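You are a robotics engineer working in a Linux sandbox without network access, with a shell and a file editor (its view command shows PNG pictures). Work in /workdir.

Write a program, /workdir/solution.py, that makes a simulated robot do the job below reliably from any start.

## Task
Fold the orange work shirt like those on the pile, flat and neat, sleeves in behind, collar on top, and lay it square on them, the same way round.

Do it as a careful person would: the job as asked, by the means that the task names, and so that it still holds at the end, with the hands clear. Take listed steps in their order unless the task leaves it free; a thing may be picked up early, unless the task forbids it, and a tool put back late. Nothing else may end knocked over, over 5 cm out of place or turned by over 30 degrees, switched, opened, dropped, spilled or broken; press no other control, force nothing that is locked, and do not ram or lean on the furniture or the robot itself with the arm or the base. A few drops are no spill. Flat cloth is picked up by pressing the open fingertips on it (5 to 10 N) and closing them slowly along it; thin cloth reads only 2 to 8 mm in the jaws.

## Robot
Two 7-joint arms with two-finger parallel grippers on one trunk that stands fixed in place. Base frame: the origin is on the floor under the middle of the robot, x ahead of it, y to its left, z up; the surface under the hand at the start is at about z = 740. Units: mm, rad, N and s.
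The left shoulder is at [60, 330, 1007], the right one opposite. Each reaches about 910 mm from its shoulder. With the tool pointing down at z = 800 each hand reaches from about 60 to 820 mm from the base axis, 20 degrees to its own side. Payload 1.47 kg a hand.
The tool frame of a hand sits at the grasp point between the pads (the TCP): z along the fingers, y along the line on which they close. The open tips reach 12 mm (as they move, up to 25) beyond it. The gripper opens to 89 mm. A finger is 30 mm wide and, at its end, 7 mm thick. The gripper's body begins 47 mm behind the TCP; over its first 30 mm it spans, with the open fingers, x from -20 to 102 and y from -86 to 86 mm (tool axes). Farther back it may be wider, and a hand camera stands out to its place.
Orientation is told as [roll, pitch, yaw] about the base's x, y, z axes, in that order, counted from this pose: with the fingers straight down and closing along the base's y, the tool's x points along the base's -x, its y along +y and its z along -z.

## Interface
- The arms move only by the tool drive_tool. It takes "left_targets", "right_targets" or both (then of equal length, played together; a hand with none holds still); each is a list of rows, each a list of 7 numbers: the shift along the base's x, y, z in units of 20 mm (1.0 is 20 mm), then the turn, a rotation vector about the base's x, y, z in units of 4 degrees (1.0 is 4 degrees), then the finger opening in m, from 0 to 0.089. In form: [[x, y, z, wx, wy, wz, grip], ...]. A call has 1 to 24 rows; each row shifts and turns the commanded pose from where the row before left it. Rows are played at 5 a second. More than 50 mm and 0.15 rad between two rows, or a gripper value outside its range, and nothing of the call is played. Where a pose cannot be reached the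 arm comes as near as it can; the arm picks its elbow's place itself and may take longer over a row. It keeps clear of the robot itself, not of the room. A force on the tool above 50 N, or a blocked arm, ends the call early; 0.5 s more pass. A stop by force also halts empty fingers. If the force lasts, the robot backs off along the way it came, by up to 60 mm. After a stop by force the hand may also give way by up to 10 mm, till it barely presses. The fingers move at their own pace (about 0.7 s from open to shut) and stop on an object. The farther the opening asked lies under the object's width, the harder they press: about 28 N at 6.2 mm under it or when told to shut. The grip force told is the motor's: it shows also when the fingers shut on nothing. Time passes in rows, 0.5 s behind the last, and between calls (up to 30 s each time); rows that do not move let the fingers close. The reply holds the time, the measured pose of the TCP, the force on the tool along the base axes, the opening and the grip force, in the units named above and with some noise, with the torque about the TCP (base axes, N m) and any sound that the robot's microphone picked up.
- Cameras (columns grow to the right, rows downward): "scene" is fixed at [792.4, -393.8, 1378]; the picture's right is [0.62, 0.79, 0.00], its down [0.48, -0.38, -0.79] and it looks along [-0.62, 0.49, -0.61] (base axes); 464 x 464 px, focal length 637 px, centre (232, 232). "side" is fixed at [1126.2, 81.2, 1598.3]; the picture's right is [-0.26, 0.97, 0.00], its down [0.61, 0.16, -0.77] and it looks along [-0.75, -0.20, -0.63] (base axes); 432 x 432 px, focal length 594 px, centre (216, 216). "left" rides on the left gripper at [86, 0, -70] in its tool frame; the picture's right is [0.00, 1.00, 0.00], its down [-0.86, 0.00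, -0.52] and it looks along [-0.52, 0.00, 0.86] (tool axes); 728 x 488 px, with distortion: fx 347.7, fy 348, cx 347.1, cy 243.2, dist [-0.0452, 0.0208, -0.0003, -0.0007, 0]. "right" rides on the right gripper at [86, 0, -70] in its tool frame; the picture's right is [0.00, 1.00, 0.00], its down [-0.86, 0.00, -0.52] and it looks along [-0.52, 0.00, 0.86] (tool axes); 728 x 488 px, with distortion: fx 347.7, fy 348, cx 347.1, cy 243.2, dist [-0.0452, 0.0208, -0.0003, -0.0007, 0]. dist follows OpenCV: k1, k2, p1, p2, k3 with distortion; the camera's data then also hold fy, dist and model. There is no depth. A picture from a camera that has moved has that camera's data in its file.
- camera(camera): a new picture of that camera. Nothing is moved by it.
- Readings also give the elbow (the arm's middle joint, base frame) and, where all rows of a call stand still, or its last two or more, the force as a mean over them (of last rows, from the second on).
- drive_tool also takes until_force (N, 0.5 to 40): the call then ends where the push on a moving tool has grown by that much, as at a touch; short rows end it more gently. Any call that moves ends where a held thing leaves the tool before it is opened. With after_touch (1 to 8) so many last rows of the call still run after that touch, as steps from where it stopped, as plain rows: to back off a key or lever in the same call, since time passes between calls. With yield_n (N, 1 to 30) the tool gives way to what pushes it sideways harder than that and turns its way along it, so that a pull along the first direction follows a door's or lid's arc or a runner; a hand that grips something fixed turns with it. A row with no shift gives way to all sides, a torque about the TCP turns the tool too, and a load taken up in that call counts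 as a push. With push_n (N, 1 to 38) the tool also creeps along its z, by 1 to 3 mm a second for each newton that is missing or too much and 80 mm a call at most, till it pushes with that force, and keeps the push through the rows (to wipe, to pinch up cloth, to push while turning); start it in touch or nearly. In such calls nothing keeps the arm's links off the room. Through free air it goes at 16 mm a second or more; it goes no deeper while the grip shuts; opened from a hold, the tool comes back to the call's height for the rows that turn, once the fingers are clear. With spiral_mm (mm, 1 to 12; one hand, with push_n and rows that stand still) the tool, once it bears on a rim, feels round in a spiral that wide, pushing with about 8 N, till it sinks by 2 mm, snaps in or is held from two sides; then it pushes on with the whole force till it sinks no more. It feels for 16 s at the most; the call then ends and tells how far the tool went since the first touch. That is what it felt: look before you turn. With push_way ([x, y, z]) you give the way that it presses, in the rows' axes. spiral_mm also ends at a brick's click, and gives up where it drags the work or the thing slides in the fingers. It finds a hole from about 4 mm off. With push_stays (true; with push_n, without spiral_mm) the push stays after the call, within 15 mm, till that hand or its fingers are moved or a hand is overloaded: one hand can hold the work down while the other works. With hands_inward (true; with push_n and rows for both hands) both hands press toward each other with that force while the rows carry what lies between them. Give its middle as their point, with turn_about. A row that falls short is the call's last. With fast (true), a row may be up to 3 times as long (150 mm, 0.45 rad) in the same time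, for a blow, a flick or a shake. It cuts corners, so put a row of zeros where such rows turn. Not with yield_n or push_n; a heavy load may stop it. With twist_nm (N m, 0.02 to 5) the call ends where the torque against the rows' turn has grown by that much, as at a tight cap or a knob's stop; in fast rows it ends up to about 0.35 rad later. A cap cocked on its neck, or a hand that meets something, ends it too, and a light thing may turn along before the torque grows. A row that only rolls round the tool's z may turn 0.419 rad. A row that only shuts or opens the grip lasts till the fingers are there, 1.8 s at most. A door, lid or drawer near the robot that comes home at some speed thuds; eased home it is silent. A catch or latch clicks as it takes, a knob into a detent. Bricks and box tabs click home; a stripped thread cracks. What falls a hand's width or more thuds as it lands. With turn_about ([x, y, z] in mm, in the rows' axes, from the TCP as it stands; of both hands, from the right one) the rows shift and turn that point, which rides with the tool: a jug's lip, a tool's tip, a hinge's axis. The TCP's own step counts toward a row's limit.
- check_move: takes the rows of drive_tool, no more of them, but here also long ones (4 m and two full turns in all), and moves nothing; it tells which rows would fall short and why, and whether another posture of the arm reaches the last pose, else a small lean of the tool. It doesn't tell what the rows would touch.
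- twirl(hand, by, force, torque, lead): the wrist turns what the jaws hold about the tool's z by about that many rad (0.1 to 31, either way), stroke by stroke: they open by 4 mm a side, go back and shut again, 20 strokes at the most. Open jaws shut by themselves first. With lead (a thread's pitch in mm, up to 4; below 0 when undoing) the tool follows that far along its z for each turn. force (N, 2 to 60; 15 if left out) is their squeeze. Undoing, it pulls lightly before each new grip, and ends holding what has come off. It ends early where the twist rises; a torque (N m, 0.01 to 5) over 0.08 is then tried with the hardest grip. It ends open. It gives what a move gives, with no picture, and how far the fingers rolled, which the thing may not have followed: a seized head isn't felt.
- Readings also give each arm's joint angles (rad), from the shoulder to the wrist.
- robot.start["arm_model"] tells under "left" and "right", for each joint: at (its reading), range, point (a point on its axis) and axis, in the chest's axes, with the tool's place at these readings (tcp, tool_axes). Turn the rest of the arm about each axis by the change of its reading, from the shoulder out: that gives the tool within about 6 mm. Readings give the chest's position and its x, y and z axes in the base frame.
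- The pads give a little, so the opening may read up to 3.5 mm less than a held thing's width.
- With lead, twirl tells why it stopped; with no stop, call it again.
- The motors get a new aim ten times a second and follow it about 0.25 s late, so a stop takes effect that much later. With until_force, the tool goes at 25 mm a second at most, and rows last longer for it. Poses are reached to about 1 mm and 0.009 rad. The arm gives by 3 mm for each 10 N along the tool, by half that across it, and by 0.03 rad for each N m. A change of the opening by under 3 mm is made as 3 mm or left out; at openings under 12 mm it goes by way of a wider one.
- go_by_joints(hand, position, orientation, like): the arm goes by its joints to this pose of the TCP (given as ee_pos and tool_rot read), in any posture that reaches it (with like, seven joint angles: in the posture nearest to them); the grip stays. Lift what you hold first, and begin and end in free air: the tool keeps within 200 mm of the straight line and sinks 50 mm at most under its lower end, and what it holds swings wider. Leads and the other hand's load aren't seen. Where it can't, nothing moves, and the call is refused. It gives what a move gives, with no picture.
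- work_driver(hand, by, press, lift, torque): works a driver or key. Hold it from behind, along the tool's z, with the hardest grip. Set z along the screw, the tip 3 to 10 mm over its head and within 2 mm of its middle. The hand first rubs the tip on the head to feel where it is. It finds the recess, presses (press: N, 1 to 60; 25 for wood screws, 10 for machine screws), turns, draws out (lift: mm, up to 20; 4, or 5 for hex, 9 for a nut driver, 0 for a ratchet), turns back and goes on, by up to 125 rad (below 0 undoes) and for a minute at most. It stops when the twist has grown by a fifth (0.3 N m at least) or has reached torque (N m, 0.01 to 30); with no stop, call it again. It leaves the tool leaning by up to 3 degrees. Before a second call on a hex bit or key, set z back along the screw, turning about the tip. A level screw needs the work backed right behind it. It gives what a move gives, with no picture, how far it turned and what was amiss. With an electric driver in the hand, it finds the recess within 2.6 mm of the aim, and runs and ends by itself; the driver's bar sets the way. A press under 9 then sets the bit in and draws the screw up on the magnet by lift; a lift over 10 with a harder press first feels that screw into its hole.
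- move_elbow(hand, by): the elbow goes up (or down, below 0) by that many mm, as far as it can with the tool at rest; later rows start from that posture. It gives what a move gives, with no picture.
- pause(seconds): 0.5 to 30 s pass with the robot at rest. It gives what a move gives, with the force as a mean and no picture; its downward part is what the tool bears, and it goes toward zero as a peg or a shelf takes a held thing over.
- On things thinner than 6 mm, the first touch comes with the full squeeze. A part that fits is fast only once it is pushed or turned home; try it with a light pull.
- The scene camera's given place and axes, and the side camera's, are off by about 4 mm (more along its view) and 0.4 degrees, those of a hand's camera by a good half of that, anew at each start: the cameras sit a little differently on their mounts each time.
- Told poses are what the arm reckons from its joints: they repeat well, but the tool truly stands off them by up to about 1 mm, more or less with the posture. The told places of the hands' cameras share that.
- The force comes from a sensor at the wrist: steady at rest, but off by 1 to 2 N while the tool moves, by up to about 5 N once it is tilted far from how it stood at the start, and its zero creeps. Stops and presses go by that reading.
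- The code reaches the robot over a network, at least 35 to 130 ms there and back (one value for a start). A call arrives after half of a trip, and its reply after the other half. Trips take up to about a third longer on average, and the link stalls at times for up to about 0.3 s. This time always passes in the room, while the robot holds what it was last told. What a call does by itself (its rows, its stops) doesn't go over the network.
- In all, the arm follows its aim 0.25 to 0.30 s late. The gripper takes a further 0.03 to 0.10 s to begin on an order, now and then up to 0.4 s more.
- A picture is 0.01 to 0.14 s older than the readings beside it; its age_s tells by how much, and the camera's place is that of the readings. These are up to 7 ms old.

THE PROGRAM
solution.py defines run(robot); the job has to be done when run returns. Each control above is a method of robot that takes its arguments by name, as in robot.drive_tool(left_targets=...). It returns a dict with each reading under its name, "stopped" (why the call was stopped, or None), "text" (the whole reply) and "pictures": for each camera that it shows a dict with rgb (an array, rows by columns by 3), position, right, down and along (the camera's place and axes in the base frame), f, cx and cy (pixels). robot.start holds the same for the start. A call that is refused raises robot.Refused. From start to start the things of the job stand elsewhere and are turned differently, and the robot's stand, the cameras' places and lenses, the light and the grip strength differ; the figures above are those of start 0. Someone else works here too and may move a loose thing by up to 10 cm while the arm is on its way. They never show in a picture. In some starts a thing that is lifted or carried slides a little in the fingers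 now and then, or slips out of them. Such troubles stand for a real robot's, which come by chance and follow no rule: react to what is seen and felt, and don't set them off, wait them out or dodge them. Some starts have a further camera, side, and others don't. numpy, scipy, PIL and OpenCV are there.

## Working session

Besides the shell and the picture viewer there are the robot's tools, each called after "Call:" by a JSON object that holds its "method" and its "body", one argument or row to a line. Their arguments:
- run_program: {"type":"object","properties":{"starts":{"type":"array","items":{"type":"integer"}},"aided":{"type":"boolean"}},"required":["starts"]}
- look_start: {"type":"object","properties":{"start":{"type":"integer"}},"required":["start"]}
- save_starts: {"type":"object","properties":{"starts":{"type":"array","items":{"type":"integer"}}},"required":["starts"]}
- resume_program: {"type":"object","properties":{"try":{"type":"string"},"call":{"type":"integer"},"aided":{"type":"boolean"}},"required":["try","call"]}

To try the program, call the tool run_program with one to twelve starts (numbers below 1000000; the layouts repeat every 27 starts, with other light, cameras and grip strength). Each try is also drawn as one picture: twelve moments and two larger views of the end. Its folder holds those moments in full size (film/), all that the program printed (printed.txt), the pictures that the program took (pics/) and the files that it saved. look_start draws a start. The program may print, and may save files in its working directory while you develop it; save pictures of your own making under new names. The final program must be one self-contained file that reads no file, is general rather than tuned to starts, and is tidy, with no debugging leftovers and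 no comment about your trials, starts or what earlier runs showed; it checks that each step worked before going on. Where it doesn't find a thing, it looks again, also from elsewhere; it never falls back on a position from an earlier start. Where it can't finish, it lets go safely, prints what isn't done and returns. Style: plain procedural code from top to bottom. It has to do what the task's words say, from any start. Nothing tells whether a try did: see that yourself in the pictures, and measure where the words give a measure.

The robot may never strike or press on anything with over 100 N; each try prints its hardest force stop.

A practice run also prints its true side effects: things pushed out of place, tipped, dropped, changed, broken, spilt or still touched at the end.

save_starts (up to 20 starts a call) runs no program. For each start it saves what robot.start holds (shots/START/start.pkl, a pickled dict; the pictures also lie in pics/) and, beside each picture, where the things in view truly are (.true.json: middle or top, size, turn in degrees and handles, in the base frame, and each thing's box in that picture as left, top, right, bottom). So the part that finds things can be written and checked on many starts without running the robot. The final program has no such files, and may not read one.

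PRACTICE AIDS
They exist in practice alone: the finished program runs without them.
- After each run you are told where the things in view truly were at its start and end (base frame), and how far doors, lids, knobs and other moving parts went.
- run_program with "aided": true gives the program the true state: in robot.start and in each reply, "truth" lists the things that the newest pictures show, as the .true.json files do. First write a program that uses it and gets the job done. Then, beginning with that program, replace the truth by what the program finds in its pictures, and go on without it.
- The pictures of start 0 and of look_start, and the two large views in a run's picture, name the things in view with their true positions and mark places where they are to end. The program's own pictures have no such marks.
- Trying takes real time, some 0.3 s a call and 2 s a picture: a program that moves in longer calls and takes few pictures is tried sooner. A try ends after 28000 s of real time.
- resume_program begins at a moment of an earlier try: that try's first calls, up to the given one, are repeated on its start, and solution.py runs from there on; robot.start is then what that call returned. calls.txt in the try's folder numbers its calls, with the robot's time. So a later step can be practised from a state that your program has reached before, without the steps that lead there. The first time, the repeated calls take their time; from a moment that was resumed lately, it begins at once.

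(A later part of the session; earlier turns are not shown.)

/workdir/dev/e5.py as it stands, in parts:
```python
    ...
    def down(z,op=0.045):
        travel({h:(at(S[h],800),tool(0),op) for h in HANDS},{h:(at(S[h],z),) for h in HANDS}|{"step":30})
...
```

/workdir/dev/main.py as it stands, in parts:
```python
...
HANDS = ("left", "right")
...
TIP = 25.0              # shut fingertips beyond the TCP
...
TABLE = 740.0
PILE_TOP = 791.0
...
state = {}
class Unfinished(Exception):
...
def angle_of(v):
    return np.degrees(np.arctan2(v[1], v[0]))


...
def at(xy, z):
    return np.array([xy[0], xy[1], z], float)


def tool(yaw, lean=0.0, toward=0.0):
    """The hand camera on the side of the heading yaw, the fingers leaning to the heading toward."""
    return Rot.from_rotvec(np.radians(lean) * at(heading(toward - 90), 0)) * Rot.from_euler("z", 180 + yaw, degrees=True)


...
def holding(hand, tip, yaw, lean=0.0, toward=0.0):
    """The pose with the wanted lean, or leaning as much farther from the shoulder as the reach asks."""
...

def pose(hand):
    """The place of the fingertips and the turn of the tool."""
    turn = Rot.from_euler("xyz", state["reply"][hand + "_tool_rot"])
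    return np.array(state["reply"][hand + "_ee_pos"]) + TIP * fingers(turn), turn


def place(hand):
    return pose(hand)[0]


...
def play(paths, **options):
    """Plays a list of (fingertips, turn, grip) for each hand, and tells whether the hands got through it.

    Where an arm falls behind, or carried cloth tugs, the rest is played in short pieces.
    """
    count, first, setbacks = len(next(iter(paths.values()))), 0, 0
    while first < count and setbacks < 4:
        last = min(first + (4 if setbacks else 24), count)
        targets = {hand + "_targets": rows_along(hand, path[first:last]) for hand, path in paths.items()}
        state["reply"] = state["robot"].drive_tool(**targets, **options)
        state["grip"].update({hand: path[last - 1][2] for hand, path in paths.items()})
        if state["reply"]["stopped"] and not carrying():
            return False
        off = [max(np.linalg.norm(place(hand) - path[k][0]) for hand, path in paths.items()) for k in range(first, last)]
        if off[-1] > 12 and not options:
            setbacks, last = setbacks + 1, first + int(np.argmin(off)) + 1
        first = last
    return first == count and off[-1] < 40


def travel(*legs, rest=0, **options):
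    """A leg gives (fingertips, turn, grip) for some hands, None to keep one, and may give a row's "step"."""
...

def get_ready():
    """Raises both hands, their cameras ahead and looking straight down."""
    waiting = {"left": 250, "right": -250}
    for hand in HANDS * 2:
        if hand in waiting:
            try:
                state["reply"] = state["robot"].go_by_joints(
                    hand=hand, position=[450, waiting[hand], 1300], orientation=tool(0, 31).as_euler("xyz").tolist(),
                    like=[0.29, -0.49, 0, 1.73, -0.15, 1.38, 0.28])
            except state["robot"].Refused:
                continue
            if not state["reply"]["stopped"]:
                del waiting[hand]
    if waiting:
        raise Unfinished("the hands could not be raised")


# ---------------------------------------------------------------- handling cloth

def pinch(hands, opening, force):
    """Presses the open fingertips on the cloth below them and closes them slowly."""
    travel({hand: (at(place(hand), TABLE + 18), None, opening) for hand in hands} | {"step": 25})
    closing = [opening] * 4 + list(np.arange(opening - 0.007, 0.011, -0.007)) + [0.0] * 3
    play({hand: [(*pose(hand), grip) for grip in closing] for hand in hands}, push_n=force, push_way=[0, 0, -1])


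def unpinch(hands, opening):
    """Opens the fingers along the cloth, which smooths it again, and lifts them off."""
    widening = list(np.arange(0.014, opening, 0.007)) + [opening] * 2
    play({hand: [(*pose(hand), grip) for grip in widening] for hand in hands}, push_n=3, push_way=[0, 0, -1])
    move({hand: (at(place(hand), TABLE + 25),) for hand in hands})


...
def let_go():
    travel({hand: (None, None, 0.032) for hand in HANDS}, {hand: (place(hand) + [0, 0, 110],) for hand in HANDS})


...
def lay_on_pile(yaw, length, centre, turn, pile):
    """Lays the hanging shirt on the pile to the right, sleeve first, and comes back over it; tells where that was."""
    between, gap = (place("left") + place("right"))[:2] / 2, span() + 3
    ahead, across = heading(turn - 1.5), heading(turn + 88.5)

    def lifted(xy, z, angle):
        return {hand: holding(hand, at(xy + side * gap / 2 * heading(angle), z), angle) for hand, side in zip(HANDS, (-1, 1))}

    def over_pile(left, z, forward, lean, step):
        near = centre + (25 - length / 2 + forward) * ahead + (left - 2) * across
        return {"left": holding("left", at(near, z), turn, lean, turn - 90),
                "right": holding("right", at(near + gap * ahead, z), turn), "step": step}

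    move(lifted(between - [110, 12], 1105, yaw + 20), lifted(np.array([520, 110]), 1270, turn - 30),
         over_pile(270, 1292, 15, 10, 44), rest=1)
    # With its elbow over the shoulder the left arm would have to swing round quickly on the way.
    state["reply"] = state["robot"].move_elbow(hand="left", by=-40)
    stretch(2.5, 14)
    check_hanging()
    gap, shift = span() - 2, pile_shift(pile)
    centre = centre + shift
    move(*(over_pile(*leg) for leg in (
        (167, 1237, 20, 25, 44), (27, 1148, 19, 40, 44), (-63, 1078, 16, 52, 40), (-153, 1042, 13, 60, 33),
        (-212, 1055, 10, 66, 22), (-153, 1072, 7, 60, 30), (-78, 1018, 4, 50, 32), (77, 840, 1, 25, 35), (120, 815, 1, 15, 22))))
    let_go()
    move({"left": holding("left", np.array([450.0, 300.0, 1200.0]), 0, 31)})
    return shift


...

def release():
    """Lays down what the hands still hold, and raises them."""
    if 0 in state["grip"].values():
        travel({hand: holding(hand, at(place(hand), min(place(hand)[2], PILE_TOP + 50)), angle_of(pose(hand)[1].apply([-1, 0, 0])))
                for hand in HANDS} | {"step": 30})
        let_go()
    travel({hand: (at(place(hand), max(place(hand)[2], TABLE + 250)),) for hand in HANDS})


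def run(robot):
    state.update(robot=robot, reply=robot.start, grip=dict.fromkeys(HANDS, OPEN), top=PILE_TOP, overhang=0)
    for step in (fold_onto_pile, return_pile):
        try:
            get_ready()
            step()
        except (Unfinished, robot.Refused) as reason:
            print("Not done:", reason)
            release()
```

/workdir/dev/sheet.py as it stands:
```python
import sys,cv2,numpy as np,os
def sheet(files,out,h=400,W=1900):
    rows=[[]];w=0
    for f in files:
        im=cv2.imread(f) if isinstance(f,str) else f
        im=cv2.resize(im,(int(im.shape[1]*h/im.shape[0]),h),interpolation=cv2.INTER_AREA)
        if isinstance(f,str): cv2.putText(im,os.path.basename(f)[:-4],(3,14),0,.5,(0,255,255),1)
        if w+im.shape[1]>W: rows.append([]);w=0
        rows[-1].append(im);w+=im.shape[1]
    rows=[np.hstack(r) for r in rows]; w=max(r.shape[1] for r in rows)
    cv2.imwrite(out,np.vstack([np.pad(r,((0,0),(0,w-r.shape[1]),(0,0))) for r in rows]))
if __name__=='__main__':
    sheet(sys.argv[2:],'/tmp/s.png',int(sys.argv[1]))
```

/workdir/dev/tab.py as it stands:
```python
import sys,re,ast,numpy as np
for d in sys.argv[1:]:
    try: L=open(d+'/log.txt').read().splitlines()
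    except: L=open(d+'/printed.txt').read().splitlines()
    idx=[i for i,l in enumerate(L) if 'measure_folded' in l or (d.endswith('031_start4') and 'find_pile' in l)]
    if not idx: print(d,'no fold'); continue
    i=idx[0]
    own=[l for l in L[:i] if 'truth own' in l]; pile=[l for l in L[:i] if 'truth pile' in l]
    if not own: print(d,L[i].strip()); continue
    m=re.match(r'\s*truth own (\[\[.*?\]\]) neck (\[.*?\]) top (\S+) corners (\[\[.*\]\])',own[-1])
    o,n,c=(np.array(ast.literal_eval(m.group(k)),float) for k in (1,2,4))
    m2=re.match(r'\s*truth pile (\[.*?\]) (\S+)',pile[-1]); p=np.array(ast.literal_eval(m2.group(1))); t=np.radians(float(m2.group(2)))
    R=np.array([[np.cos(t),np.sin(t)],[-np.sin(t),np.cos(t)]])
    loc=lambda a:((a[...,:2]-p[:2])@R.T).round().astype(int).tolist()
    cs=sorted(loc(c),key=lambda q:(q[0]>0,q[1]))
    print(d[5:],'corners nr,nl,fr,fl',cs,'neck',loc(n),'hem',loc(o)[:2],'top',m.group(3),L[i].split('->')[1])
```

Call:
{"method": "run_program", "body": {
  "starts": [39,66,50,35,38,27,29,30,34,37,51,53],
  "aided": true
}}

```text
start 39: the program ran to its end; ended at 39 s after 20 calls; force stops 0; side effects: none; picture: runs/041_start39/film.png
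truly, at the start (base frame, mm): orange work shirt middle [579.0, 85.0, 759.0], its own corners (two of the hem, then the upper outer ends) [[560.0, 335.0, 742.0], [448.0, -98.0, 745.0], [620.0, -110.0, 741.0], [646.0, 274.0, 741.0]], the middle of its top edge [677.0, 38.0, 742.0], 37% lying open; folded orange work shirt middle [601.0, -459.0, 789.0], turned -89.0 degrees; folded orange work shirt middle [611.0, -450.0, 769.0], turned -88.0 degrees
truly, at the end (base frame, mm): orange work shirt middle [582.0, 85.0, 758.0], its own corners (two of the hem, then the upper outer ends) [[560.0, 335.0, 742.0], [448.0, -98.0, 745.0], [627.0, -111.0, 741.0], [650.0, 271.0, 741.0]], the middle of its top edge [699.0, 39.0, 742.0], 38% lying open
Not done: the controller broke the call off; the robot may have moved

start 66: the program ran to its end; ended at 39 s after 20 calls; force stops 0; side effects: none; picture: runs/041_start66/film.png
truly, at the start (base frame, mm): orange work shirt middle [579.0, 85.0, 759.0], its own corners (two of the hem, then the upper outer ends) [[560.0, 335.0, 742.0], [448.0, -98.0, 745.0], [620.0, -110.0, 741.0], [646.0, 274.0, 741.0]], the middle of its top edge [677.0, 38.0, 742.0], 37% lying open; folded orange work shirt middle [601.0, -459.0, 789.0], turned -89.0 degrees; folded orange work shirt middle [611.0, -450.0, 769.0], turned -88.0 degrees
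truly, at the end (base frame, mm): orange work shirt middle [584.0, 85.0, 758.0], its own corners (two of the hem, then the upper outer ends) [[560.0, 335.0, 742.0], [448.0, -98.0, 745.0], [625.0, -110.0, 741.0], [650.0, 273.0, 741.0]], the middle of its top edge [712.0, 39.0, 742.0], 38% lying open
Not done: the controller broke the call off; the robot may have moved

start 50: the program ran to its end; ended at 38 s after 20 calls; force stops 0; side effects: none; picture: runs/041_start50/film.png
truly, at the start (base frame, mm): orange work shirt middle [508.0, -93.0, 759.0], its own corners (two of the hem, then the upper outer ends) [[370.0, 116.0, 742.0], [483.0, -316.0, 745.0], [639.0, -243.0, 741.0], [475.0, 105.0, 741.0]], the middle of its top edge [617.0, -85.0, 742.0], 37% lying open
truly, at the end (base frame, mm): orange work shirt middle [513.0, -92.0, 758.0], its own corners (two of the hem, then the upper outer ends) [[371.0, 116.0, 742.0], [483.0, -316.0, 745.0], [646.0, -241.0, 741.0], [481.0, 103.0, 741.0]], the middle of its top edge [642.0, -73.0, 742.0], 38% lying open
Not done: the controller broke the call off; the robot may have moved

start 35: the program ran to its end; ended at 138 s after 71 calls; force stops 0; side effects: none; picture: runs/041_start35/film.png
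truly, at the start (base frame, mm): orange work shirt middle [544.0, 87.0, 759.0], its own corners (two of the hem, then the upper outer ends) [[520.0, 336.0, 742.0], [418.0, -99.0, 745.0], [590.0, -106.0, 741.0], [607.0, 277.0, 741.0]], the middle of its top edge [644.0, 43.0, 742.0], 37% lying open; folded orange work shirt middle [570.0, -438.0, 789.0], turned -101.0 degrees; folded orange work shirt middle [582.0, -439.0, 769.0], turned -100.0 degrees; folded orange work shirt middle [575.0, -441.0, 749.0], turned -103.0 degrees
truly, at the end (base frame, mm): orange work shirt middle [557.0, -445.0, 810.0], its own corners (two of the hem, then the upper outer ends) [[675.0, -460.0, 800.0], [673.0, -517.0, 803.0], [635.0, -398.0, 800.0], [594.0, -500.0, 810.0]], the middle of its top edge [736.0, -476.0, 800.0], 29% lying open; folded orange work shirt middle [569.0, -444.0, 789.0], turned -101.0 degrees
   measure_half -> [{'left': [725, 319], 'right': [685, 77]}, 364.1, None]
   measure_half -> [{'left': [725, 319], 'right': [685, 76]}, 363.9, None]
   pile_shift -> [0, 0]
   measure_folded -> [[2, 5, 12, 1], 3.2, 147.0]

start 38: the program ran to its end; ended at 36 s after 18 calls; force stops 0; side effects: none; picture: runs/041_start38/film.png
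truly, at the start (base frame, mm): orange work shirt middle [518.0, 26.0, 759.0], its own corners (two of the hem, then the upper outer ends) [[509.0, 275.0, 742.0], [381.0, -153.0, 745.0], [553.0, -170.0, 741.0], [593.0, 212.0, 741.0]], the middle of its top edge [616.0, -25.0, 742.0], 37% lying open; folded orange work shirt middle [510.0, -561.0, 789.0], turned -74.0 degrees; folded orange work shirt middle [516.0, -558.0, 769.0], turned -73.0 degrees
truly, at the end (base frame, mm): orange work shirt middle [523.0, 25.0, 758.0], its own corners (two of the hem, then the upper outer ends) [[509.0, 275.0, 742.0], [381.0, -153.0, 745.0], [556.0, -171.0, 741.0], [596.0, 211.0, 741.0]], the middle of its top edge [656.0, -25.0, 742.0], 38% lying open
Not done: the controller broke the call off; the robot may have moved

start 27: the program ran to its end; ended at 38 s after 18 calls; force stops 0; side effects: none; picture: runs/041_start27/film.png
truly, at the start (base frame, mm): orange work shirt middle [408.0, -37.0, 759.0], its own corners (two of the hem, then the upper outer ends) [[287.0, 182.0, 742.0], [366.0, -258.0, 745.0], [527.0, -197.0, 741.0], [391.0, 163.0, 741.0]], the middle of its top edge [518.0, -38.0, 742.0], 37% lying open; folded orange work shirt middle [506.0, -603.0, 789.0], turned -84.0 degrees; folded orange work shirt middle [515.0, -589.0, 769.0], turned -83.0 degrees; folded orange work shirt middle [511.0, -597.0, 749.0], turned -85.0 degrees
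truly, at the end (base frame, mm): orange work shirt middle [413.0, -35.0, 758.0], its own corners (two of the hem, then the upper outer ends) [[287.0, 182.0, 742.0], [366.0, -258.0, 745.0], [536.0, -196.0, 741.0], [395.0, 162.0, 741.0]], the middle of its top edge [547.0, -21.0, 742.0], 38% lying open
Not done: the controller broke the call off; the robot may have moved

start 29: the program ran to its end; ended at 36 s after 18 calls; force stops 0; side effects: none; picture: runs/041_start29/film.png
truly, at the start (base frame, mm): orange work shirt middle [397.0, -33.0, 759.0], its own corners (two of the hem, then the upper outer ends) [[317.0, 204.0, 742.0], [316.0, -243.0, 745.0], [485.0, -211.0, 741.0], [415.0, 167.0, 741.0]], the middle of its top edge [504.0, -53.0, 742.0], 37% lying open; folded orange work shirt middle [469.0, -537.0, 789.0], turned -93.0 degrees; folded orange work shirt middle [482.0, -532.0, 769.0], turned -92.0 degrees; folded orange work shirt middle [475.0, -542.0, 749.0], turned -94.0 degrees
truly, at the end (base frame, mm): orange work shirt middle [402.0, -32.0, 758.0], its own corners (two of the hem, then the upper outer ends) [[317.0, 204.0, 742.0], [316.0, -243.0, 745.0], [492.0, -211.0, 741.0], [419.0, 165.0, 741.0]], the middle of its top edge [537.0, -43.0, 742.0], 38% lying open
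Not done: the controller broke the call off; the robot may have moved

start 30: the program ran to its end; ended at 138 s after 72 calls; force stops 0; side effects: none; picture: runs/041_start30/film.png
truly, at the start (base frame, mm): orange work shirt middle [433.0, 113.0, 759.0], its own corners (two of the hem, then the upper outer ends) [[395.0, 360.0, 742.0], [317.0, -80.0, 745.0], [489.0, -78.0, 741.0], [485.0, 306.0, 741.0]], the middle of its top edge [535.0, 74.0, 742.0], 37% lying open; folded orange work shirt middle [519.0, -437.0, 789.0], turned -78.0 degrees; folded orange work shirt middle [527.0, -429.0, 769.0], turned -77.0 degrees; folded orange work shirt middle [523.0, -433.0, 749.0], turned -80.0 degrees
truly, at the end (base frame, mm): orange work shirt middle [509.0, -437.0, 811.0], its own corners (two of the hem, then the upper outer ends) [[647.0, -367.0, 800.0], [633.0, -445.0, 803.0], [546.0, -352.0, 800.0], [583.0, -434.0, 811.0]], the middle of its top edge [687.0, -406.0, 800.0], 28% lying open; folded orange work shirt middle [528.0, -435.0, 789.0], turned -78.0 degrees
   measure_half -> [{'left': [676, 325], 'right': [669, 69]}, 352.7, None]
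   measure_half -> [{'left': [676, 325], 'right': [670, 68]}, 352.2, None]
   pile_shift -> [0, 0]
   measure_folded -> [[14, 1, 2, 6], -11.0, 147.0]

start 34: the program ran to its end; ended at 33 s after 18 calls; force stops 0; side effects: none; picture: runs/041_start34/film.png
truly, at the start (base frame, mm): orange work shirt middle [491.0, -19.0, 759.0], its own corners (two of the hem, then the upper outer ends) [[394.0, 212.0, 742.0], [425.0, -234.0, 745.0], [592.0, -190.0, 741.0], [495.0, 181.0, 741.0]], the middle of its top edge [600.0, -32.0, 742.0], 37% lying open; folded orange work shirt middle [459.0, -523.0, 789.0], turned -94.0 degrees; folded orange work shirt middle [472.0, -521.0, 769.0], turned -93.0 degrees; folded orange work shirt middle [465.0, -530.0, 749.0], turned -95.0 degrees
truly, at the end (base frame, mm): orange work shirt middle [496.0, -18.0, 758.0], its own corners (two of the hem, then the upper outer ends) [[394.0, 212.0, 742.0], [425.0, -234.0, 745.0], [597.0, -190.0, 741.0], [500.0, 180.0, 741.0]], the middle of its top edge [631.0, -20.0, 742.0], 38% lying open
Not done: the controller broke the call off; the robot may have moved

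start 37: the program ran to its end; ended at 146 s after 72 calls; force stops 0; side effects: none; picture: runs/041_start37/film.png
truly, at the start (base frame, mm): orange work shirt middle [463.0, 65.0, 759.0], its own corners (two of the hem, then the upper outer ends) [[358.0, 292.0, 742.0], [404.0, -153.0, 745.0], [569.0, -104.0, 741.0], [460.0, 265.0, 741.0]], the middle of its top edge [572.0, 55.0, 742.0], 37% lying open
truly, at the end (base frame, mm): orange work shirt middle [601.0, -427.0, 810.0], its own corners (two of the hem, then the upper outer ends) [[723.0, -421.0, 801.0], [753.0, -474.0, 800.0], [678.0, -348.0, 800.0], [637.0, -457.0, 809.0]], the middle of its top edge [781.0, -434.0, 800.0], 28% lying open; folded orange work shirt middle [602.0, -432.0, 789.0], turned -90.0 degrees
   measure_half -> [{'left': [689, 332], 'right': [670, 82]}, 359.3, None]
   measure_half -> [{'left': [689, 332], 'right': [669, 82]}, 359.4, None]
   pile_shift -> [0, 0]
   measure_folded -> [[-4, -2, 14, 2], -8.2, 146.0]

start 51: the program ran to its end; ended at 153 s after 77 calls; force stops 0; side effects: none; picture: runs/041_start51/film.png
truly, at the start (base frame, mm): orange work shirt middle [418.0, -77.0, 759.0], its own corners (two of the hem, then the upper outer ends) [[364.0, 167.0, 742.0], [314.0, -277.0, 745.0], [486.0, -264.0, 741.0], [458.0, 119.0, 741.0]], the middle of its top edge [522.0, -109.0, 742.0], 37% lying open; folded orange work shirt middle [534.0, -613.0, 789.0], turned -73.0 degrees; folded orange work shirt middle [540.0, -611.0, 769.0], turned -72.0 degrees; folded orange work shirt middle [537.0, -615.0, 749.0], turned -74.0 degrees
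truly, at the end (base frame, mm): orange work shirt middle [522.0, -613.0, 810.0], its own corners (two of the hem, then the upper outer ends) [[645.0, -538.0, 800.0], [661.0, -598.0, 800.0], [563.0, -528.0, 800.0], [579.0, -643.0, 808.0]], the middle of its top edge [695.0, -555.0, 800.0], 29% lying open; folded orange work shirt middle [537.0, -609.0, 789.0], turned -72.0 degrees
   measure_half -> [{'left': [684, 325], 'right': [672, 71]}, 354.6, None]
   measure_half -> [{'left': [684, 325], 'right': [672, 70]}, 354.6, None]
   pile_shift -> [0, 0]
   measure_folded -> [[8, 1, 10, 6], -4.8, 146.0]

start 53: the program ran to its end; ended at 136 s after 71 calls; force stops 0; side effects: none; picture: runs/041_start53/film.png
truly, at the start (base frame, mm): orange work shirt middle [466.0, 96.0, 759.0], its own corners (two of the hem, then the upper outer ends) [[390.0, 334.0, 742.0], [382.0, -113.0, 745.0], [552.0, -84.0, 741.0], [488.0, 295.0, 741.0]], the middle of its top edge [573.0, 74.0, 742.0], 37% lying open; folded orange work shirt middle [600.0, -432.0, 789.0], turned -76.0 degrees; folded orange work shirt middle [607.0, -426.0, 769.0], turned -74.0 degrees; folded orange work shirt middle [604.0, -431.0, 749.0], turned -77.0 degrees
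truly, at the end (base frame, mm): orange work shirt middle [595.0, -433.0, 810.0], its own corners (two of the hem, then the upper outer ends) [[709.0, -364.0, 800.0], [715.0, -428.0, 804.0], [642.0, -347.0, 800.0], [661.0, -467.0, 808.0]], the middle of its top edge [775.0, -376.0, 801.0], 30% lying open; folded orange work shirt middle [608.0, -429.0, 789.0], turned -74.0 degrees
   measure_half -> [{'left': [692, 329], 'right': [673, 81]}, 360.3, None]
   measure_half -> [{'left': [692, 329], 'right': [673, 81]}, 360.3, None]
   pile_shift -> [0, 0]
   measure_folded -> [[10, 0, 14, 4], 1.0, 146.0]
```

```bash
cd /workdir; for s in 39 27 34 38; do echo == $s; tail -14 runs/041_start$s/log.txt | cut -c1-250; tail -12 runs/041_start$s/calls.txt | cut -c1-200; done; uptime; df -h /workdir /tmp | cat; free -g
```

```text
== 39
   find_pile -> [[593, -458], 0.0, 354.0, 'mask']
#8 d5 t=13.0/32 l[468, 200, 1222] F[-0.2, -0.2, 0.5] w88.8 J0.3,-0.5,0.1,2.0,-0.2,1.2,0.4 r[467, -261, 1221] F[0.3, -1.1, -0.5] w88.8 J0.3,-0.6,-0.0,2.0,-0.2,1.1,0.3 
   view 3 745.0
   find_shoulders -> [{'left': [733, 223], 'right': [737, -114]}, 0.8]
#11 d11 t=17.0/47 l[732, 223, 865] F[0.2, -0.3, 0.2] w88.8 J0.2,0.9,0.0,1.1,-0.0,1.2,0.2 r[737, -114, 866] F[-0.1, 0.2, 0.0] w88.8 J0.3,1.0,0.0,0.8,-0.0,1.3,0.3 
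   view 4 750.0
   mismatch -> 0.0
#14 d4 t=18.9/86 l[733, 223, 783] F[0.1, 0.0, 0.2] w45.1 J0.2,1.0,0.0,1.1,-0.0,1.0,0.2 r[736, -114, 783] F[-0.1, 0.2, -0.2] w44.7 J0.3,1.1,0.0,0.9,-0.0,1.1,0.3 
Not done: the controller broke the call off; the robot may have moved
#15 d6 t=30.0/671 l[735, 224, 960] F[0.2, -0.4, 0.4] w45.1 J0.2,0.9,0.0,0.8,0.0,1.5,0.2 r[738, -113, 931] F[-0.2, 0.0, -0.1] w44.3 J0.3,1.1,0.0,0.4,-0.0,1.6,0.3 
#16 d2 t=31.6/674 l[734, 223, 976] F[0.1, -0.2, 0.3] w45.1 J0.2,0.9,0.0,0.7,-0.0,1.6,0.2 r[735, -114, 941] F[0.0, 0.1, 0.0] w44.3 J0.3,1.2,0.0,0.3,-0.0,1.6,0.3 
#17 d1 t=32.6/676 l[732, 223, 1001] F[0.0, -0.1, 0.4] w45.1 J0.2,1.0,0.0,0.4,-0.0,1.7,0.2 r[734, -115, 945] F[-0.1, 0.1, -0.3] w44.3 J0.3,1.1,0.0,0.4,-0.0,1.6,0.3 
#18 g0 t=36.0/682 l[450, 249, 1300] F[0.3, -0.1, 0.4] w45.1 J0.3,-0.5,0.0,1.7,-0.1,1.4,0.3 r[734, -115, 944] F[-0.2, 0.1, 0.0] w44.3 J0.3,1.1,0.0,0.4,-0.0,1.6,0.3 
#19 g0 t=38.6/687 l[450, 249, 1300] F[0.4, 0.1, 0.3] w45.1 J0.3,-0.5,0.0,1.7,-0.1,1.4,0.3 r[450, -251, 1300] F[0.6, -0.5, -0.7] w44.3 J0.3,-0.5,-0.0,1.7,-0.1,1.4,0.3 
8 13.0 s drive_tool
9 13.1 s camera
10 13.2 s camera
11 17.0 s drive_tool
12 17.1 s camera
13 17.2 s camera
14 18.9 s drive_tool
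15 30.0 s drive_tool
16 31.6 s drive_tool
17 32.6 s drive_tool
18 36.0 s go_by_joints
19 38.6 s go_by_joints
== 27
   truth pile [506.0, -603.0, 789.0] 6.0
   view 2 791.0
   find_pile -> [[508, -605], 7.1, 353.0, 'mask']
#8 d8 t=14.9/33 l[467, 200, 1222] F[0.6, 1.4, 0.0] w88.9 J0.3,-0.5,0.1,2.0,-0.2,1.2,0.4 r[467, -260, 1221] F[-0.2, 0.2, 0.5] w88.9 J0.3,-0.6,-0.0,2.0,-0.1,1.1,0.3 
   view 3 745.0
   find_shoulders -> [{'left': [491, 155], 'right': [645, -146]}, 27.1]
#11 d10 t=18.7/49 l[492, 155, 865] F[0.2, -0.3, 0.1] w88.9 J0.2,0.1,0.2,2.2,-0.0,0.8,0.9 r[645, -145, 866] F[0.0, 0.0, -0.1] w88.9 J0.3,0.6,-0.0,1.5,0.0,1.0,-0.2 
   view 4 750.0
   mismatch -> 0.0
#14 d4 t=21.4/119 l[492, 155, 783] F[-0.1, -0.4, -0.1] w45.2 J0.2,0.3,0.2,2.3,-0.1,0.6,0.9 r[646, -145, 783] F[-0.1, 0.2, 0.2] w44.8 J0.3,0.7,-0.0,1.6,0.0,0.8,-0.2 
Not done: the controller broke the call off; the robot may have moved
#15 d6 t=33.5/703 l[493, 154, 1000] F[0.0, -0.3, 0.2] w44.8 J0.2,-0.0,0.2,2.0,0.0,1.2,0.8 r[647, -144, 998] F[-0.2, -0.1, 0.0] w45.2 J0.3,0.5,-0.0,1.3,0.0,1.4,-0.2 
#16 g0 t=35.8/707 l[451, 249, 1300] F[0.7, 1.2, 0.0] w44.8 J0.3,-0.5,0.0,1.7,-0.1,1.4,0.3 r[647, -144, 998] F[-0.2, -0.1, 0.1] w45.2 J0.3,0.5,-0.0,1.3,0.0,1.4,-0.2 
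#17 g0 t=37.9/711 l[451, 249, 1299] F[0.4, 1.4, -0.3] w44.8 J0.3,-0.5,0.0,1.7,-0.1,1.4,0.3 r[450, -250, 1300] F[-0.6, 0.5, 0.4] w45.2 J0.3,-0.5,-0.0,1.7,-0.2,1.4,0.3 
6 11.6 s drive_tool
7 11.7 s camera
8 14.9 s drive_tool
9 15.0 s camera
10 15.2 s camera
11 18.7 s drive_tool
12 18.9 s camera
13 19.0 s camera
14 21.4 s drive_tool
15 33.5 s drive_tool
16 35.8 s go_by_joints
17 37.9 s go_by_joints
== 34
   truth pile [459.0, -523.0, 789.0] -4.0
   view 2 791.0
   find_pile -> [[456, -525], -2.5, 354.4, 'mask']
#8 d6 t=13.0/25 l[466, 200, 1222] F[-0.7, 0.5, -0.6] w88.8 J0.3,-0.5,0.1,2.0,-0.2,1.2,0.4 r[468, -260, 1221] F[-0.9, 1.2, 1.7] w88.8 J0.3,-0.6,-0.0,2.0,-0.2,1.1,0.3 
   view 3 745.0
   find_shoulders -> [{'left': [595, 162], 'right': [709, -152]}, 20.0]
#11 d10 t=16.0/36 l[595, 163, 864] F[-0.1, -0.1, -0.1] w88.8 J0.2,0.4,0.1,1.8,-0.0,0.9,0.7 r[708, -152, 863] F[-0.5, 0.0, -0.5] w88.8 J0.3,0.8,-0.0,1.1,0.0,1.2,-0.1 
   view 4 750.0
   mismatch -> 0.0
#14 d4 t=17.7/55 l[595, 162, 784] F[-0.4, 0.3, -0.4] w45.2 J0.2,0.5,0.1,1.9,-0.1,0.7,0.7 r[708, -152, 786] F[0.2, 0.0, 0.9] w45.2 J0.3,0.9,-0.0,1.2,0.0,1.0,-0.1 
Not done: the controller broke the call off; the robot may have moved
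#15 d6 t=28.8/625 l[597, 162, 1000] F[-0.1, -0.1, 0.2] w45.2 J0.2,0.3,0.1,1.6,-0.0,1.3,0.7 r[710, -151, 997] F[-0.6, 0.1, 1.0] w45.6 J0.3,0.9,-0.0,0.7,0.0,1.6,-0.1 
#16 g0 t=30.4/628 l[449, 250, 1300] F[-0.9, 0.5, -0.9] w45.2 J0.3,-0.5,0.0,1.7,-0.1,1.4,0.3 r[711, -151, 997] F[0.0, -0.4, 0.3] w45.6 J0.3,0.9,-0.0,0.6,0.0,1.6,-0.1 
#17 g0 t=32.9/633 l[450, 250, 1300] F[-0.9, 0.5, -0.6] w45.2 J0.3,-0.5,0.0,1.7,-0.1,1.4,0.3 r[450, -250, 1300] F[-0.7, 1.4, 1.4] w45.6 J0.3,-0.5,-0.0,1.7,-0.2,1.4,0.3 
6 11.0 s drive_tool
7 11.1 s camera
8 13.0 s drive_tool
9 13.0 s camera
10 13.1 s camera
11 16.0 s drive_tool
12 16.1 s camera
13 16.2 s camera
14 17.7 s drive_tool
15 28.8 s drive_tool
16 30.4 s go_by_joints
17 32.9 s go_by_joints
== 38
   truth pile [510.0, -561.0, 789.0] 16.0
   view 2 791.0
   find_pile -> [[506, -563], 17.9, 352.1, 'mask']
#8 d7 t=14.3/34 l[468, 200, 1221] F[-0.6, 0.0, 0.5] w88.7 J0.3,-0.5,0.1,2.0,-0.2,1.2,0.4 r[466, -259, 1221] F[-0.8, -1.0, 0.6] w88.7 J0.3,-0.6,-0.0,2.0,-0.2,1.1,0.3 
   view 3 745.0
   find_shoulders -> [{'left': [679, 159], 'right': [672, -176]}, -1.2]
#11 d10 t=18.2/47 l[678, 159, 865] F[0.1, 0.2, 0.2] w88.7 J0.2,0.7,0.0,1.4,-0.0,1.1,0.3 r[674, -176, 866] F[-0.3, -0.1, -0.3] w88.7 J0.3,0.6,-0.0,1.4,0.0,1.1,0.3 
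   view 4 750.0
   mismatch -> 0.0
#14 d4 t=20.3/81 l[679, 159, 784] F[0.3, 0.1, -0.1] w44.9 J0.2,0.8,0.0,1.4,-0.0,0.9,0.3 r[673, -176, 782] F[-0.4, 0.2, -0.4] w44.9 J0.3,0.8,-0.0,1.5,0.0,0.9,0.3 
Not done: the controller broke the call off; the robot may have moved
#15 d6 t=31.7/672 l[681, 159, 1000] F[0.0, 0.3, 0.1] w45.6 J0.2,0.6,0.0,1.1,-0.0,1.4,0.3 r[676, -174, 998] F[-0.6, -0.2, 0.0] w44.9 J0.2,0.6,-0.0,1.1,0.0,1.4,0.3 
#16 g0 t=34.0/675 l[450, 250, 1300] F[-0.3, 0.3, 1.0] w45.6 J0.3,-0.5,0.0,1.7,-0.1,1.4,0.3 r[676, -174, 998] F[-0.2, 0.2, -0.5] w44.9 J0.2,0.6,-0.0,1.1,0.0,1.4,0.3 
#17 g0 t=36.0/678 l[450, 250, 1299] F[-0.5, 0.3, 0.4] w45.6 J0.3,-0.5,0.0,1.7,-0.1,1.4,0.3 r[450, -250, 1300] F[-1.3, -0.4, 0.4] w44.9 J0.3,-0.5,0.0,1.7,-0.1,1.4,0.3 
6 12.0 s drive_tool
7 12.2 s camera
8 14.3 s drive_tool
9 14.5 s camera
10 14.7 s camera
11 18.2 s drive_tool
12 18.4 s camera
13 18.6 s camera
14 20.3 s drive_tool
15 31.7 s drive_tool
16 34.0 s go_by_joints
17 36.0 s go_by_joints
 23:42:49 up  8:33,  0 users,  load average: 0.34, 0.17, 0.06
Filesystem      Size  Used Avail Use% Mounted on
/dev/vda        252G  3.0G   79G   4% /
/dev/vda        252G  3.0G   79G   4% /
               total        used        free      shared  buff/cache   available
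Mem:               3           0           3           0           0           3
Swap:              0           0           0
```

```bash
cd /workdir && cat > dev/dur.py <<'E'
import sys,re
for d in sys.argv[1:]:
    T=[(m.group(1),m.group(2),float(m.group(3)),float(m.group(4))) for m in re.finditer(r'^#(\d+) (\w+) t=([\d.]+)/(\d+)',open(d+'/log.txt').read(),re.M)]
    D=[(round(b[3]-a[3]),b[0],b[1],round(b[2]-a[2],1)) for a,b in zip(T,T[1:])]
    print(d[5:],'total',T[-1][3],sorted(D,reverse=True)[:6])
E
python3 dev/dur.py runs/041_* runs/040_* runs/035_*; cat runs/041_start39/printed.txt; grep -n "Refused\|broke" -r runs/041_start39/*.txt | head
```

```text
041_start27 total 711.0 [(584, '15', 'd6', 12.1), (70, '14', 'd4', 2.7), (16, '11', 'd10', 3.8), (9, '6', 'd8', 2.7), (8, '8', 'd8', 3.3), (5, '2', 'g0', 3.6)]
041_start29 total 680.0 [(586, '15', 'd6', 11.5), (41, '14', 'd4', 2.1), (14, '11', 'd9', 3.7), (10, '6', 'd7', 2.6), (7, '8', 'd7', 2.4), (6, '2', 'g0', 4.3)]
041_start30 total 1759.0 [(292, '17', 'd22', 5.2), (237, '15', 'd11', 4.4), (189, '20', 'd24', 5.4), (167, '16', 'd3', 1.9), (112, '54', 'd24', 6.4), (85, '49', 'd13', 5.3)]
041_start34 total 633.0 [(570, '15', 'd6', 11.1), (19, '14', 'd4', 1.7), (11, '11', 'd10', 3.0), (7, '6', 'd6', 2.1), (5, '8', 'd6', 2.0), (5, '2', 'g0', 3.8)]
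041_start35 total 1644.0 [(316, '17', 'd23', 5.4), (297, '15', 'd11', 4.8), (129, '20', 'd24', 5.6), (102, '53', 'd24', 5.7), (101, '16', 'd3', 1.4), (99, '50', 'd21', 4.8)]
041_start37 total 1745.0 [(319, '15', 'd11', 6.3), (283, '17', 'd23', 5.5), (193, '20', 'd24', 5.7), (112, '51', 'd21', 5.0), (109, '54', 'd24', 6.0), (75, '16', 'd3', 1.3)]
041_start38 total 678.0 [(591, '15', 'd6', 11.4), (34, '14', 'd4', 2.1), (13, '11', 'd10', 3.9), (12, '6', 'd7', 2.6), (8, '8', 'd7', 2.3), (5, '2', 'g0', 3.9)]
041_start39 total 687.0 [(585, '15', 'd6', 11.1), (39, '14', 'd4', 1.9), (15, '11', 'd11', 4.0), (10, '6', 'd5', 1.9), (7, '8', 'd5', 1.8), (6, '2', 'g0', 3.8)]
041_start50 total 667.0 [(568, '15', 'd6', 9.9), (44, '14', 'd4', 2.5), (11, '6', 'd9', 3.1), (11, '11', 'd11', 3.8), (6, '8', 'd9', 2.5), (5, '2', 'g0', 3.8)]
041_start51 total 1696.0 [(291, '17', 'd23', 5.4), (233, '15', 'd11', 4.4), (176, '20', 'd24', 5.5), (110, '16', 'd3', 2.0), (107, '57', 'd24', 5.8), (83, '53', 'd21', 4.9)]
041_start53 total 1634.0 [(286, '17', 'd23', 5.4), (269, '15', 'd11', 4.8), (188, '19', 'd24', 5.6), (107, '53', 'd24', 5.8), (106, '49', 'd21', 4.8), (74, '16', 'd3', 1.2)]
041_start66 total 687.0 [(613, '15', 'd6', 11.4), (20, '14', 'd4', 1.8), (11, '11', 'd11', 4.1), (8, '6', 'd5', 2.1), (7, '18', 'g0', 2.7), (6, '8', 'd5', 2.5)]
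040_start1081 total 1422.0 [(176, '56', 'd24', 6.6), (176, '52', 'd21', 4.8), (104, '15', 'd11', 5.2), (82, '17', 'd23', 5.4), (81, '53', 'm0', 2.1), (75, '50', 'd13', 5.4)]
040_start1085 total 1292.0 [(197, '54', 'd24', 6.4), (171, '15', 'd11', 8.8), (105, '50', 'd21', 4.7), (70, '17', 'd22', 5.0), (69, '20', 'd24', 5.5), (62, '55', 'd8', 2.2)]
040_start1086 total 1382.0 [(182, '48', 'd13', 8.8), (150, '50', 'd21', 4.9), (149, '15', 'd11', 8.8), (99, '54', 'd24', 5.9), (76, '17', 'd22', 5.1), (69, '18', 'd24', 5.6)]
040_start1103 total 1324.0 [(166, '54', 'd24', 5.6), (113, '51', 'd22', 5.0), (99, '17', 'd24', 5.5), (98, '19', 'd24', 5.5), (94, '55', 'd9', 2.4), (89, '15', 'd11', 4.9)]
040_start12 total 1373.0 [(156, '15', 'd11', 8.4), (148, '54', 'd24', 5.7), (130, '51', 'd21', 4.9), (126, '49', 'd13', 6.0), (78, '17', 'd23', 5.2), (77, '21', 'd24', 5.4)]
040_start20 total 1390.0 [(176, '54', 'd24', 6.5), (170, '15', 'd11', 8.9), (113, '51', 'd20', 4.7), (105, '49', 'd13', 5.3), (75, '17', 'd23', 5.3), (67, '19', 'd24', 5.6)]
040_start23 total 1582.0 [(219, '15', 'd11', 12.6), (201, '53', 'd23', 5.4), (171, '56', 'd24', 6.4), (114, '51', 'd13', 5.2), (97, '17', 'd24', 5.5), (79, '20', 'd24', 5.5)]
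040_start6 total 1378.0 [(144, '15', 'd11', 8.9), (132, '53', 'd21', 5.0), (119, '51', 'd13', 5.5), (114, '57', 'd24', 6.6), (74, '17', 'd22', 5.1), (67, '20', 'd24', 5.5)]
035_start1080 total 1403.0 [(141, '15', 'd11', 5.6), (132, '17', 'd24', 5.4), (129, '20', 'd24', 5.6), (121, '56', 'd24', 6.4), (100, '51', 'd13', 5.2), (91, '53', 'd21', 4.9)]
035_start1081 total 1334.0 [(134, '15', 'd11', 5.0), (126, '20', 'd24', 5.7), (125, '17', 'd23', 5.4), (105, '55', 'd24', 6.1), (94, '50', 'd13', 6.1), (79, '52', 'd21', 4.8)]
035_start1082 total 1351.0 [(137, '17', 'd22', 5.2), (128, '19', 'd24', 5.5), (117, '15', 'd11', 5.0), (111, '53', 'd24', 5.7), (95, '48', 'd13', 5.5), (89, '50', 'd21', 4.8)]
035_start1083 total 1446.0 [(277, '15', 'd11', 9.5), (139, '52', 'd24', 6.7), (135, '17', 'd22', 5.1), (122, '20', 'd24', 6.2), (93, '50', 'd21', 4.8), (86, '48', 'd13', 5.0)]
035_start1085 total 1369.0 [(206, '15', 'd11', 8.4), (133, '54', 'd24', 7.2), (116, '17', 'd22', 5.2), (102, '21', 'd24', 5.5), (91, '49', 'd13', 5.3), (84, '51', 'd21', 4.9)]
035_start1086 total 1470.0 [(236, '15', 'd11', 9.0), (163, '17', 'd22', 5.0), (113, '19', 'd24', 5.6), (87, '50', 'd21', 4.9), (80, '53', 'd12', 3.8), (80, '48', 'd13', 4.8)]
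035_start1087 total 1306.0 [(132, '17', 'd23', 5.4), (123, '20', 'd24', 5.5), (109, '54', 'd24', 6.0), (100, '15', 'd11', 4.0), (82, '51', 'd21', 4.8), (76, '49', 'd13', 5.3)]
035_start1088 total 1288.0 [(137, '17', 'd23', 5.2), (129, '20', 'd24', 5.5), (111, '53', 'd24', 5.8), (109, '15', 'd11', 4.6), (93, '48', 'd13', 5.4), (86, '50', 'd20', 4.7)]
035_start1090 total 1401.0 [(145, '15', 'd11', 5.0), (144, '17', 'd23', 5.3), (140, '20', 'd24', 5.5), (128, '53', 'd24', 6.7), (98, '48', 'd13', 5.4), (91, '50', 'd21', 5.0)]
035_start1103 total 778.0 [(129, '17', 'd24', 5.4), (119, '20', 'd24', 5.4), (108, '15', 'd11', 4.6), (63, '21', 'd11', 3.4), (51, '24', 'd8', 2.7), (35, '16', 'd3', 1.2)]
035_start1104 total 1371.0 [(215, '15', 'd11', 9.0), (124, '17', 'd23', 5.3), (114, '55', 'd24', 5.6), (109, '20', 'd24', 5.5), (93, '52', 'd21', 4.8), (86, '50', 'd13', 4.8)]
035_start1106 total 1373.0 [(249, '15', 'd11', 9.0), (136, '17', 'd23', 5.4), (118, '20', 'd24', 5.5), (117, '52', 'd24', 6.5), (87, '50', 'd21', 4.8), (85, '48', 'd13', 4.3)]
Not done: the controller broke the call off; the robot may have moved
runs/041_start39/log.txt:17:Not done: the controller broke the call off; the robot may have moved
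runs/041_start39/printed.txt:1:Not done: the controller broke the call off; the robot may have moved
```

```bash
cd /workdir && python3 - <<'E'
s=open('dev/main.py').read()
s=s.replace('''def pose(hand):
    """The place''','''def command(name, **arguments):
    """A call that is refused or broken off leaves the robot somewhere on its way, so the robot is read anew."""
    try:
        state["reply"] = getattr(state["robot"], name)(**arguments)
    except state["robot"].Refused:
        state["reply"] = state["robot"].pause(seconds=0.5)


def pose(hand):
    """The place''')
s=s.replace('''(4 if setbacks else 24)''','''(4 if setbacks else 12)''')
s=s.replace('''        state["reply"] = state["robot"].drive_tool(**targets, **options)
''','''        command("drive_tool", **targets, **options)
''')
a=s.index('def get_ready():'); b=s.index('# ---------------------------------------------------------------- handling cloth')
s=s[:a]+'''def get_ready():
    """Raises both hands, their cameras ahead and looking straight down."""
    waiting = {"left": [450, 250, 1300], "right": [450, -250, 1300]}
    for hand in HANDS * 2:
        if hand in waiting:
            command("go_by_joints", hand=hand, position=waiting[hand], orientation=tool(0, 31).as_euler("xyz").tolist(),
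                    like=[0.29, -0.49, 0, 1.73, -0.15, 1.38, 0.28])
            if np.linalg.norm(place(hand) - waiting[hand]) < TIP + 15:
                del waiting[hand]
    if waiting:
        raise Unfinished("the hands could not be raised")


'''+s[b:]
s=s.replace('''def pinch(hands, opening, force):
    """Presses the open fingertips on the cloth below them and closes them slowly."""
    travel({hand: (at(place(hand), TABLE + 18), None, opening) for hand in hands} | {"step": 25})
    closing = [opening] * 4 + list(np.arange(opening - 0.007, 0.011, -0.007)) + [0.0] * 3
    play({hand: [(*pose(hand), grip) for grip in closing] for hand in hands}, push_n=force, push_way=[0, 0, -1])
''','''def press(hands, grips, force):
    play({hand: [(*pose(hand), grip) for grip in grips] for hand in hands}, push_n=force, push_way=[0, 0, -1])


def pinch(hands, opening, force):
    """Presses the open fingertips on the cloth below them and closes them slowly."""
    travel({hand: (at(place(hand), TABLE + 18), None, opening) for hand in hands} | {"step": 25})
    for grips in ([opening] * 2, np.arange(opening - 0.007, 0.011, -0.007), [0.0] * 2):
        press(hands, grips, force)
''')
s=s.replace('''    widening = list(np.arange(0.014, opening, 0.007)) + [opening] * 2
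    play({hand: [(*pose(hand), grip) for grip in widening] for hand in hands}, push_n=3, push_way=[0, 0, -1])
''','''    press(hands, [*np.arange(0.014, opening, 0.007), opening, opening], 3)
''')
s=s.replace('''    state["reply"] = state["robot"].move_elbow(hand="left", by=-40)''','''    command("move_elbow", hand="left", by=-40)''')
a=s.index('def release():'); b=s.index('def run(robot):')
s=s[:a]+'''def release():
    """Lays down what the hands still hold, and raises them."""
    def to_height(z):
        return {hand: holding(hand, at(place(hand), z(place(hand)[2])), angle_of(pose(hand)[1].apply([-1, 0, 0])))
                for hand in HANDS} | {"step": 30}

    if 0 in state["grip"].values():
        travel(to_height(lambda now: min(now, PILE_TOP + 50)))
        let_go()
    travel(to_height(lambda now: max(now, TABLE + 250)))


'''+s[b:]
open('dev/main.py','w').write(s)
E
cat dev/main.py dev/wrap.py > solution.py; python3 -c "import ast;ast.parse(open('solution.py').read())"; python3 dev/tab.py runs/041_*; python3 dev/fin.py runs/041_*
```

```text
runs/041_start27 no fold
runs/041_start29 no fold
041_start30 corners nr,nl,fr,fl [[-184, -123], [-171, 135], [150, -141], [140, 149]] neck [161, -5] hem [[131, 41], [100, -33]] top 839.0  [[14, 1, 2, 6], -11.0, 147.0]
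runs/041_start34 no fold
041_start35 corners nr,nl,fr,fl [[-167, -134], [-177, 128], [165, -143], [148, 144]] neck [169, 2] hem [[106, 6], [116, -51]] top 840.0  [[2, 5, 12, 1], 3.2, 147.0]
041_start37 corners nr,nl,fr,fl [[-151, -119], [-174, 127], [178, -136], [151, 140]] neck [178, -1] hem [[121, 11], [151, -41]] top 835.0  [[-4, -2, 14, 2], -8.2, 146.0]
runs/041_start38 no fold
runs/041_start39 no fold
runs/041_start50 no fold
041_start51 corners nr,nl,fr,fl [[-179, -132], [-181, 130], [159, -140], [142, 144]] neck [166, 4] hem [[124, 34], [121, -27]] top 832.0  [[8, 1, 10, 6], -4.8, 146.0]
041_start53 corners nr,nl,fr,fl [[-177, -134], [-183, 128], [166, -135], [149, 149]] neck [175, 8] hem [[115, 37], [103, -26]] top 837.0  [[10, 0, 14, 4], 1.0, 146.0]
runs/041_start66 no fold
```

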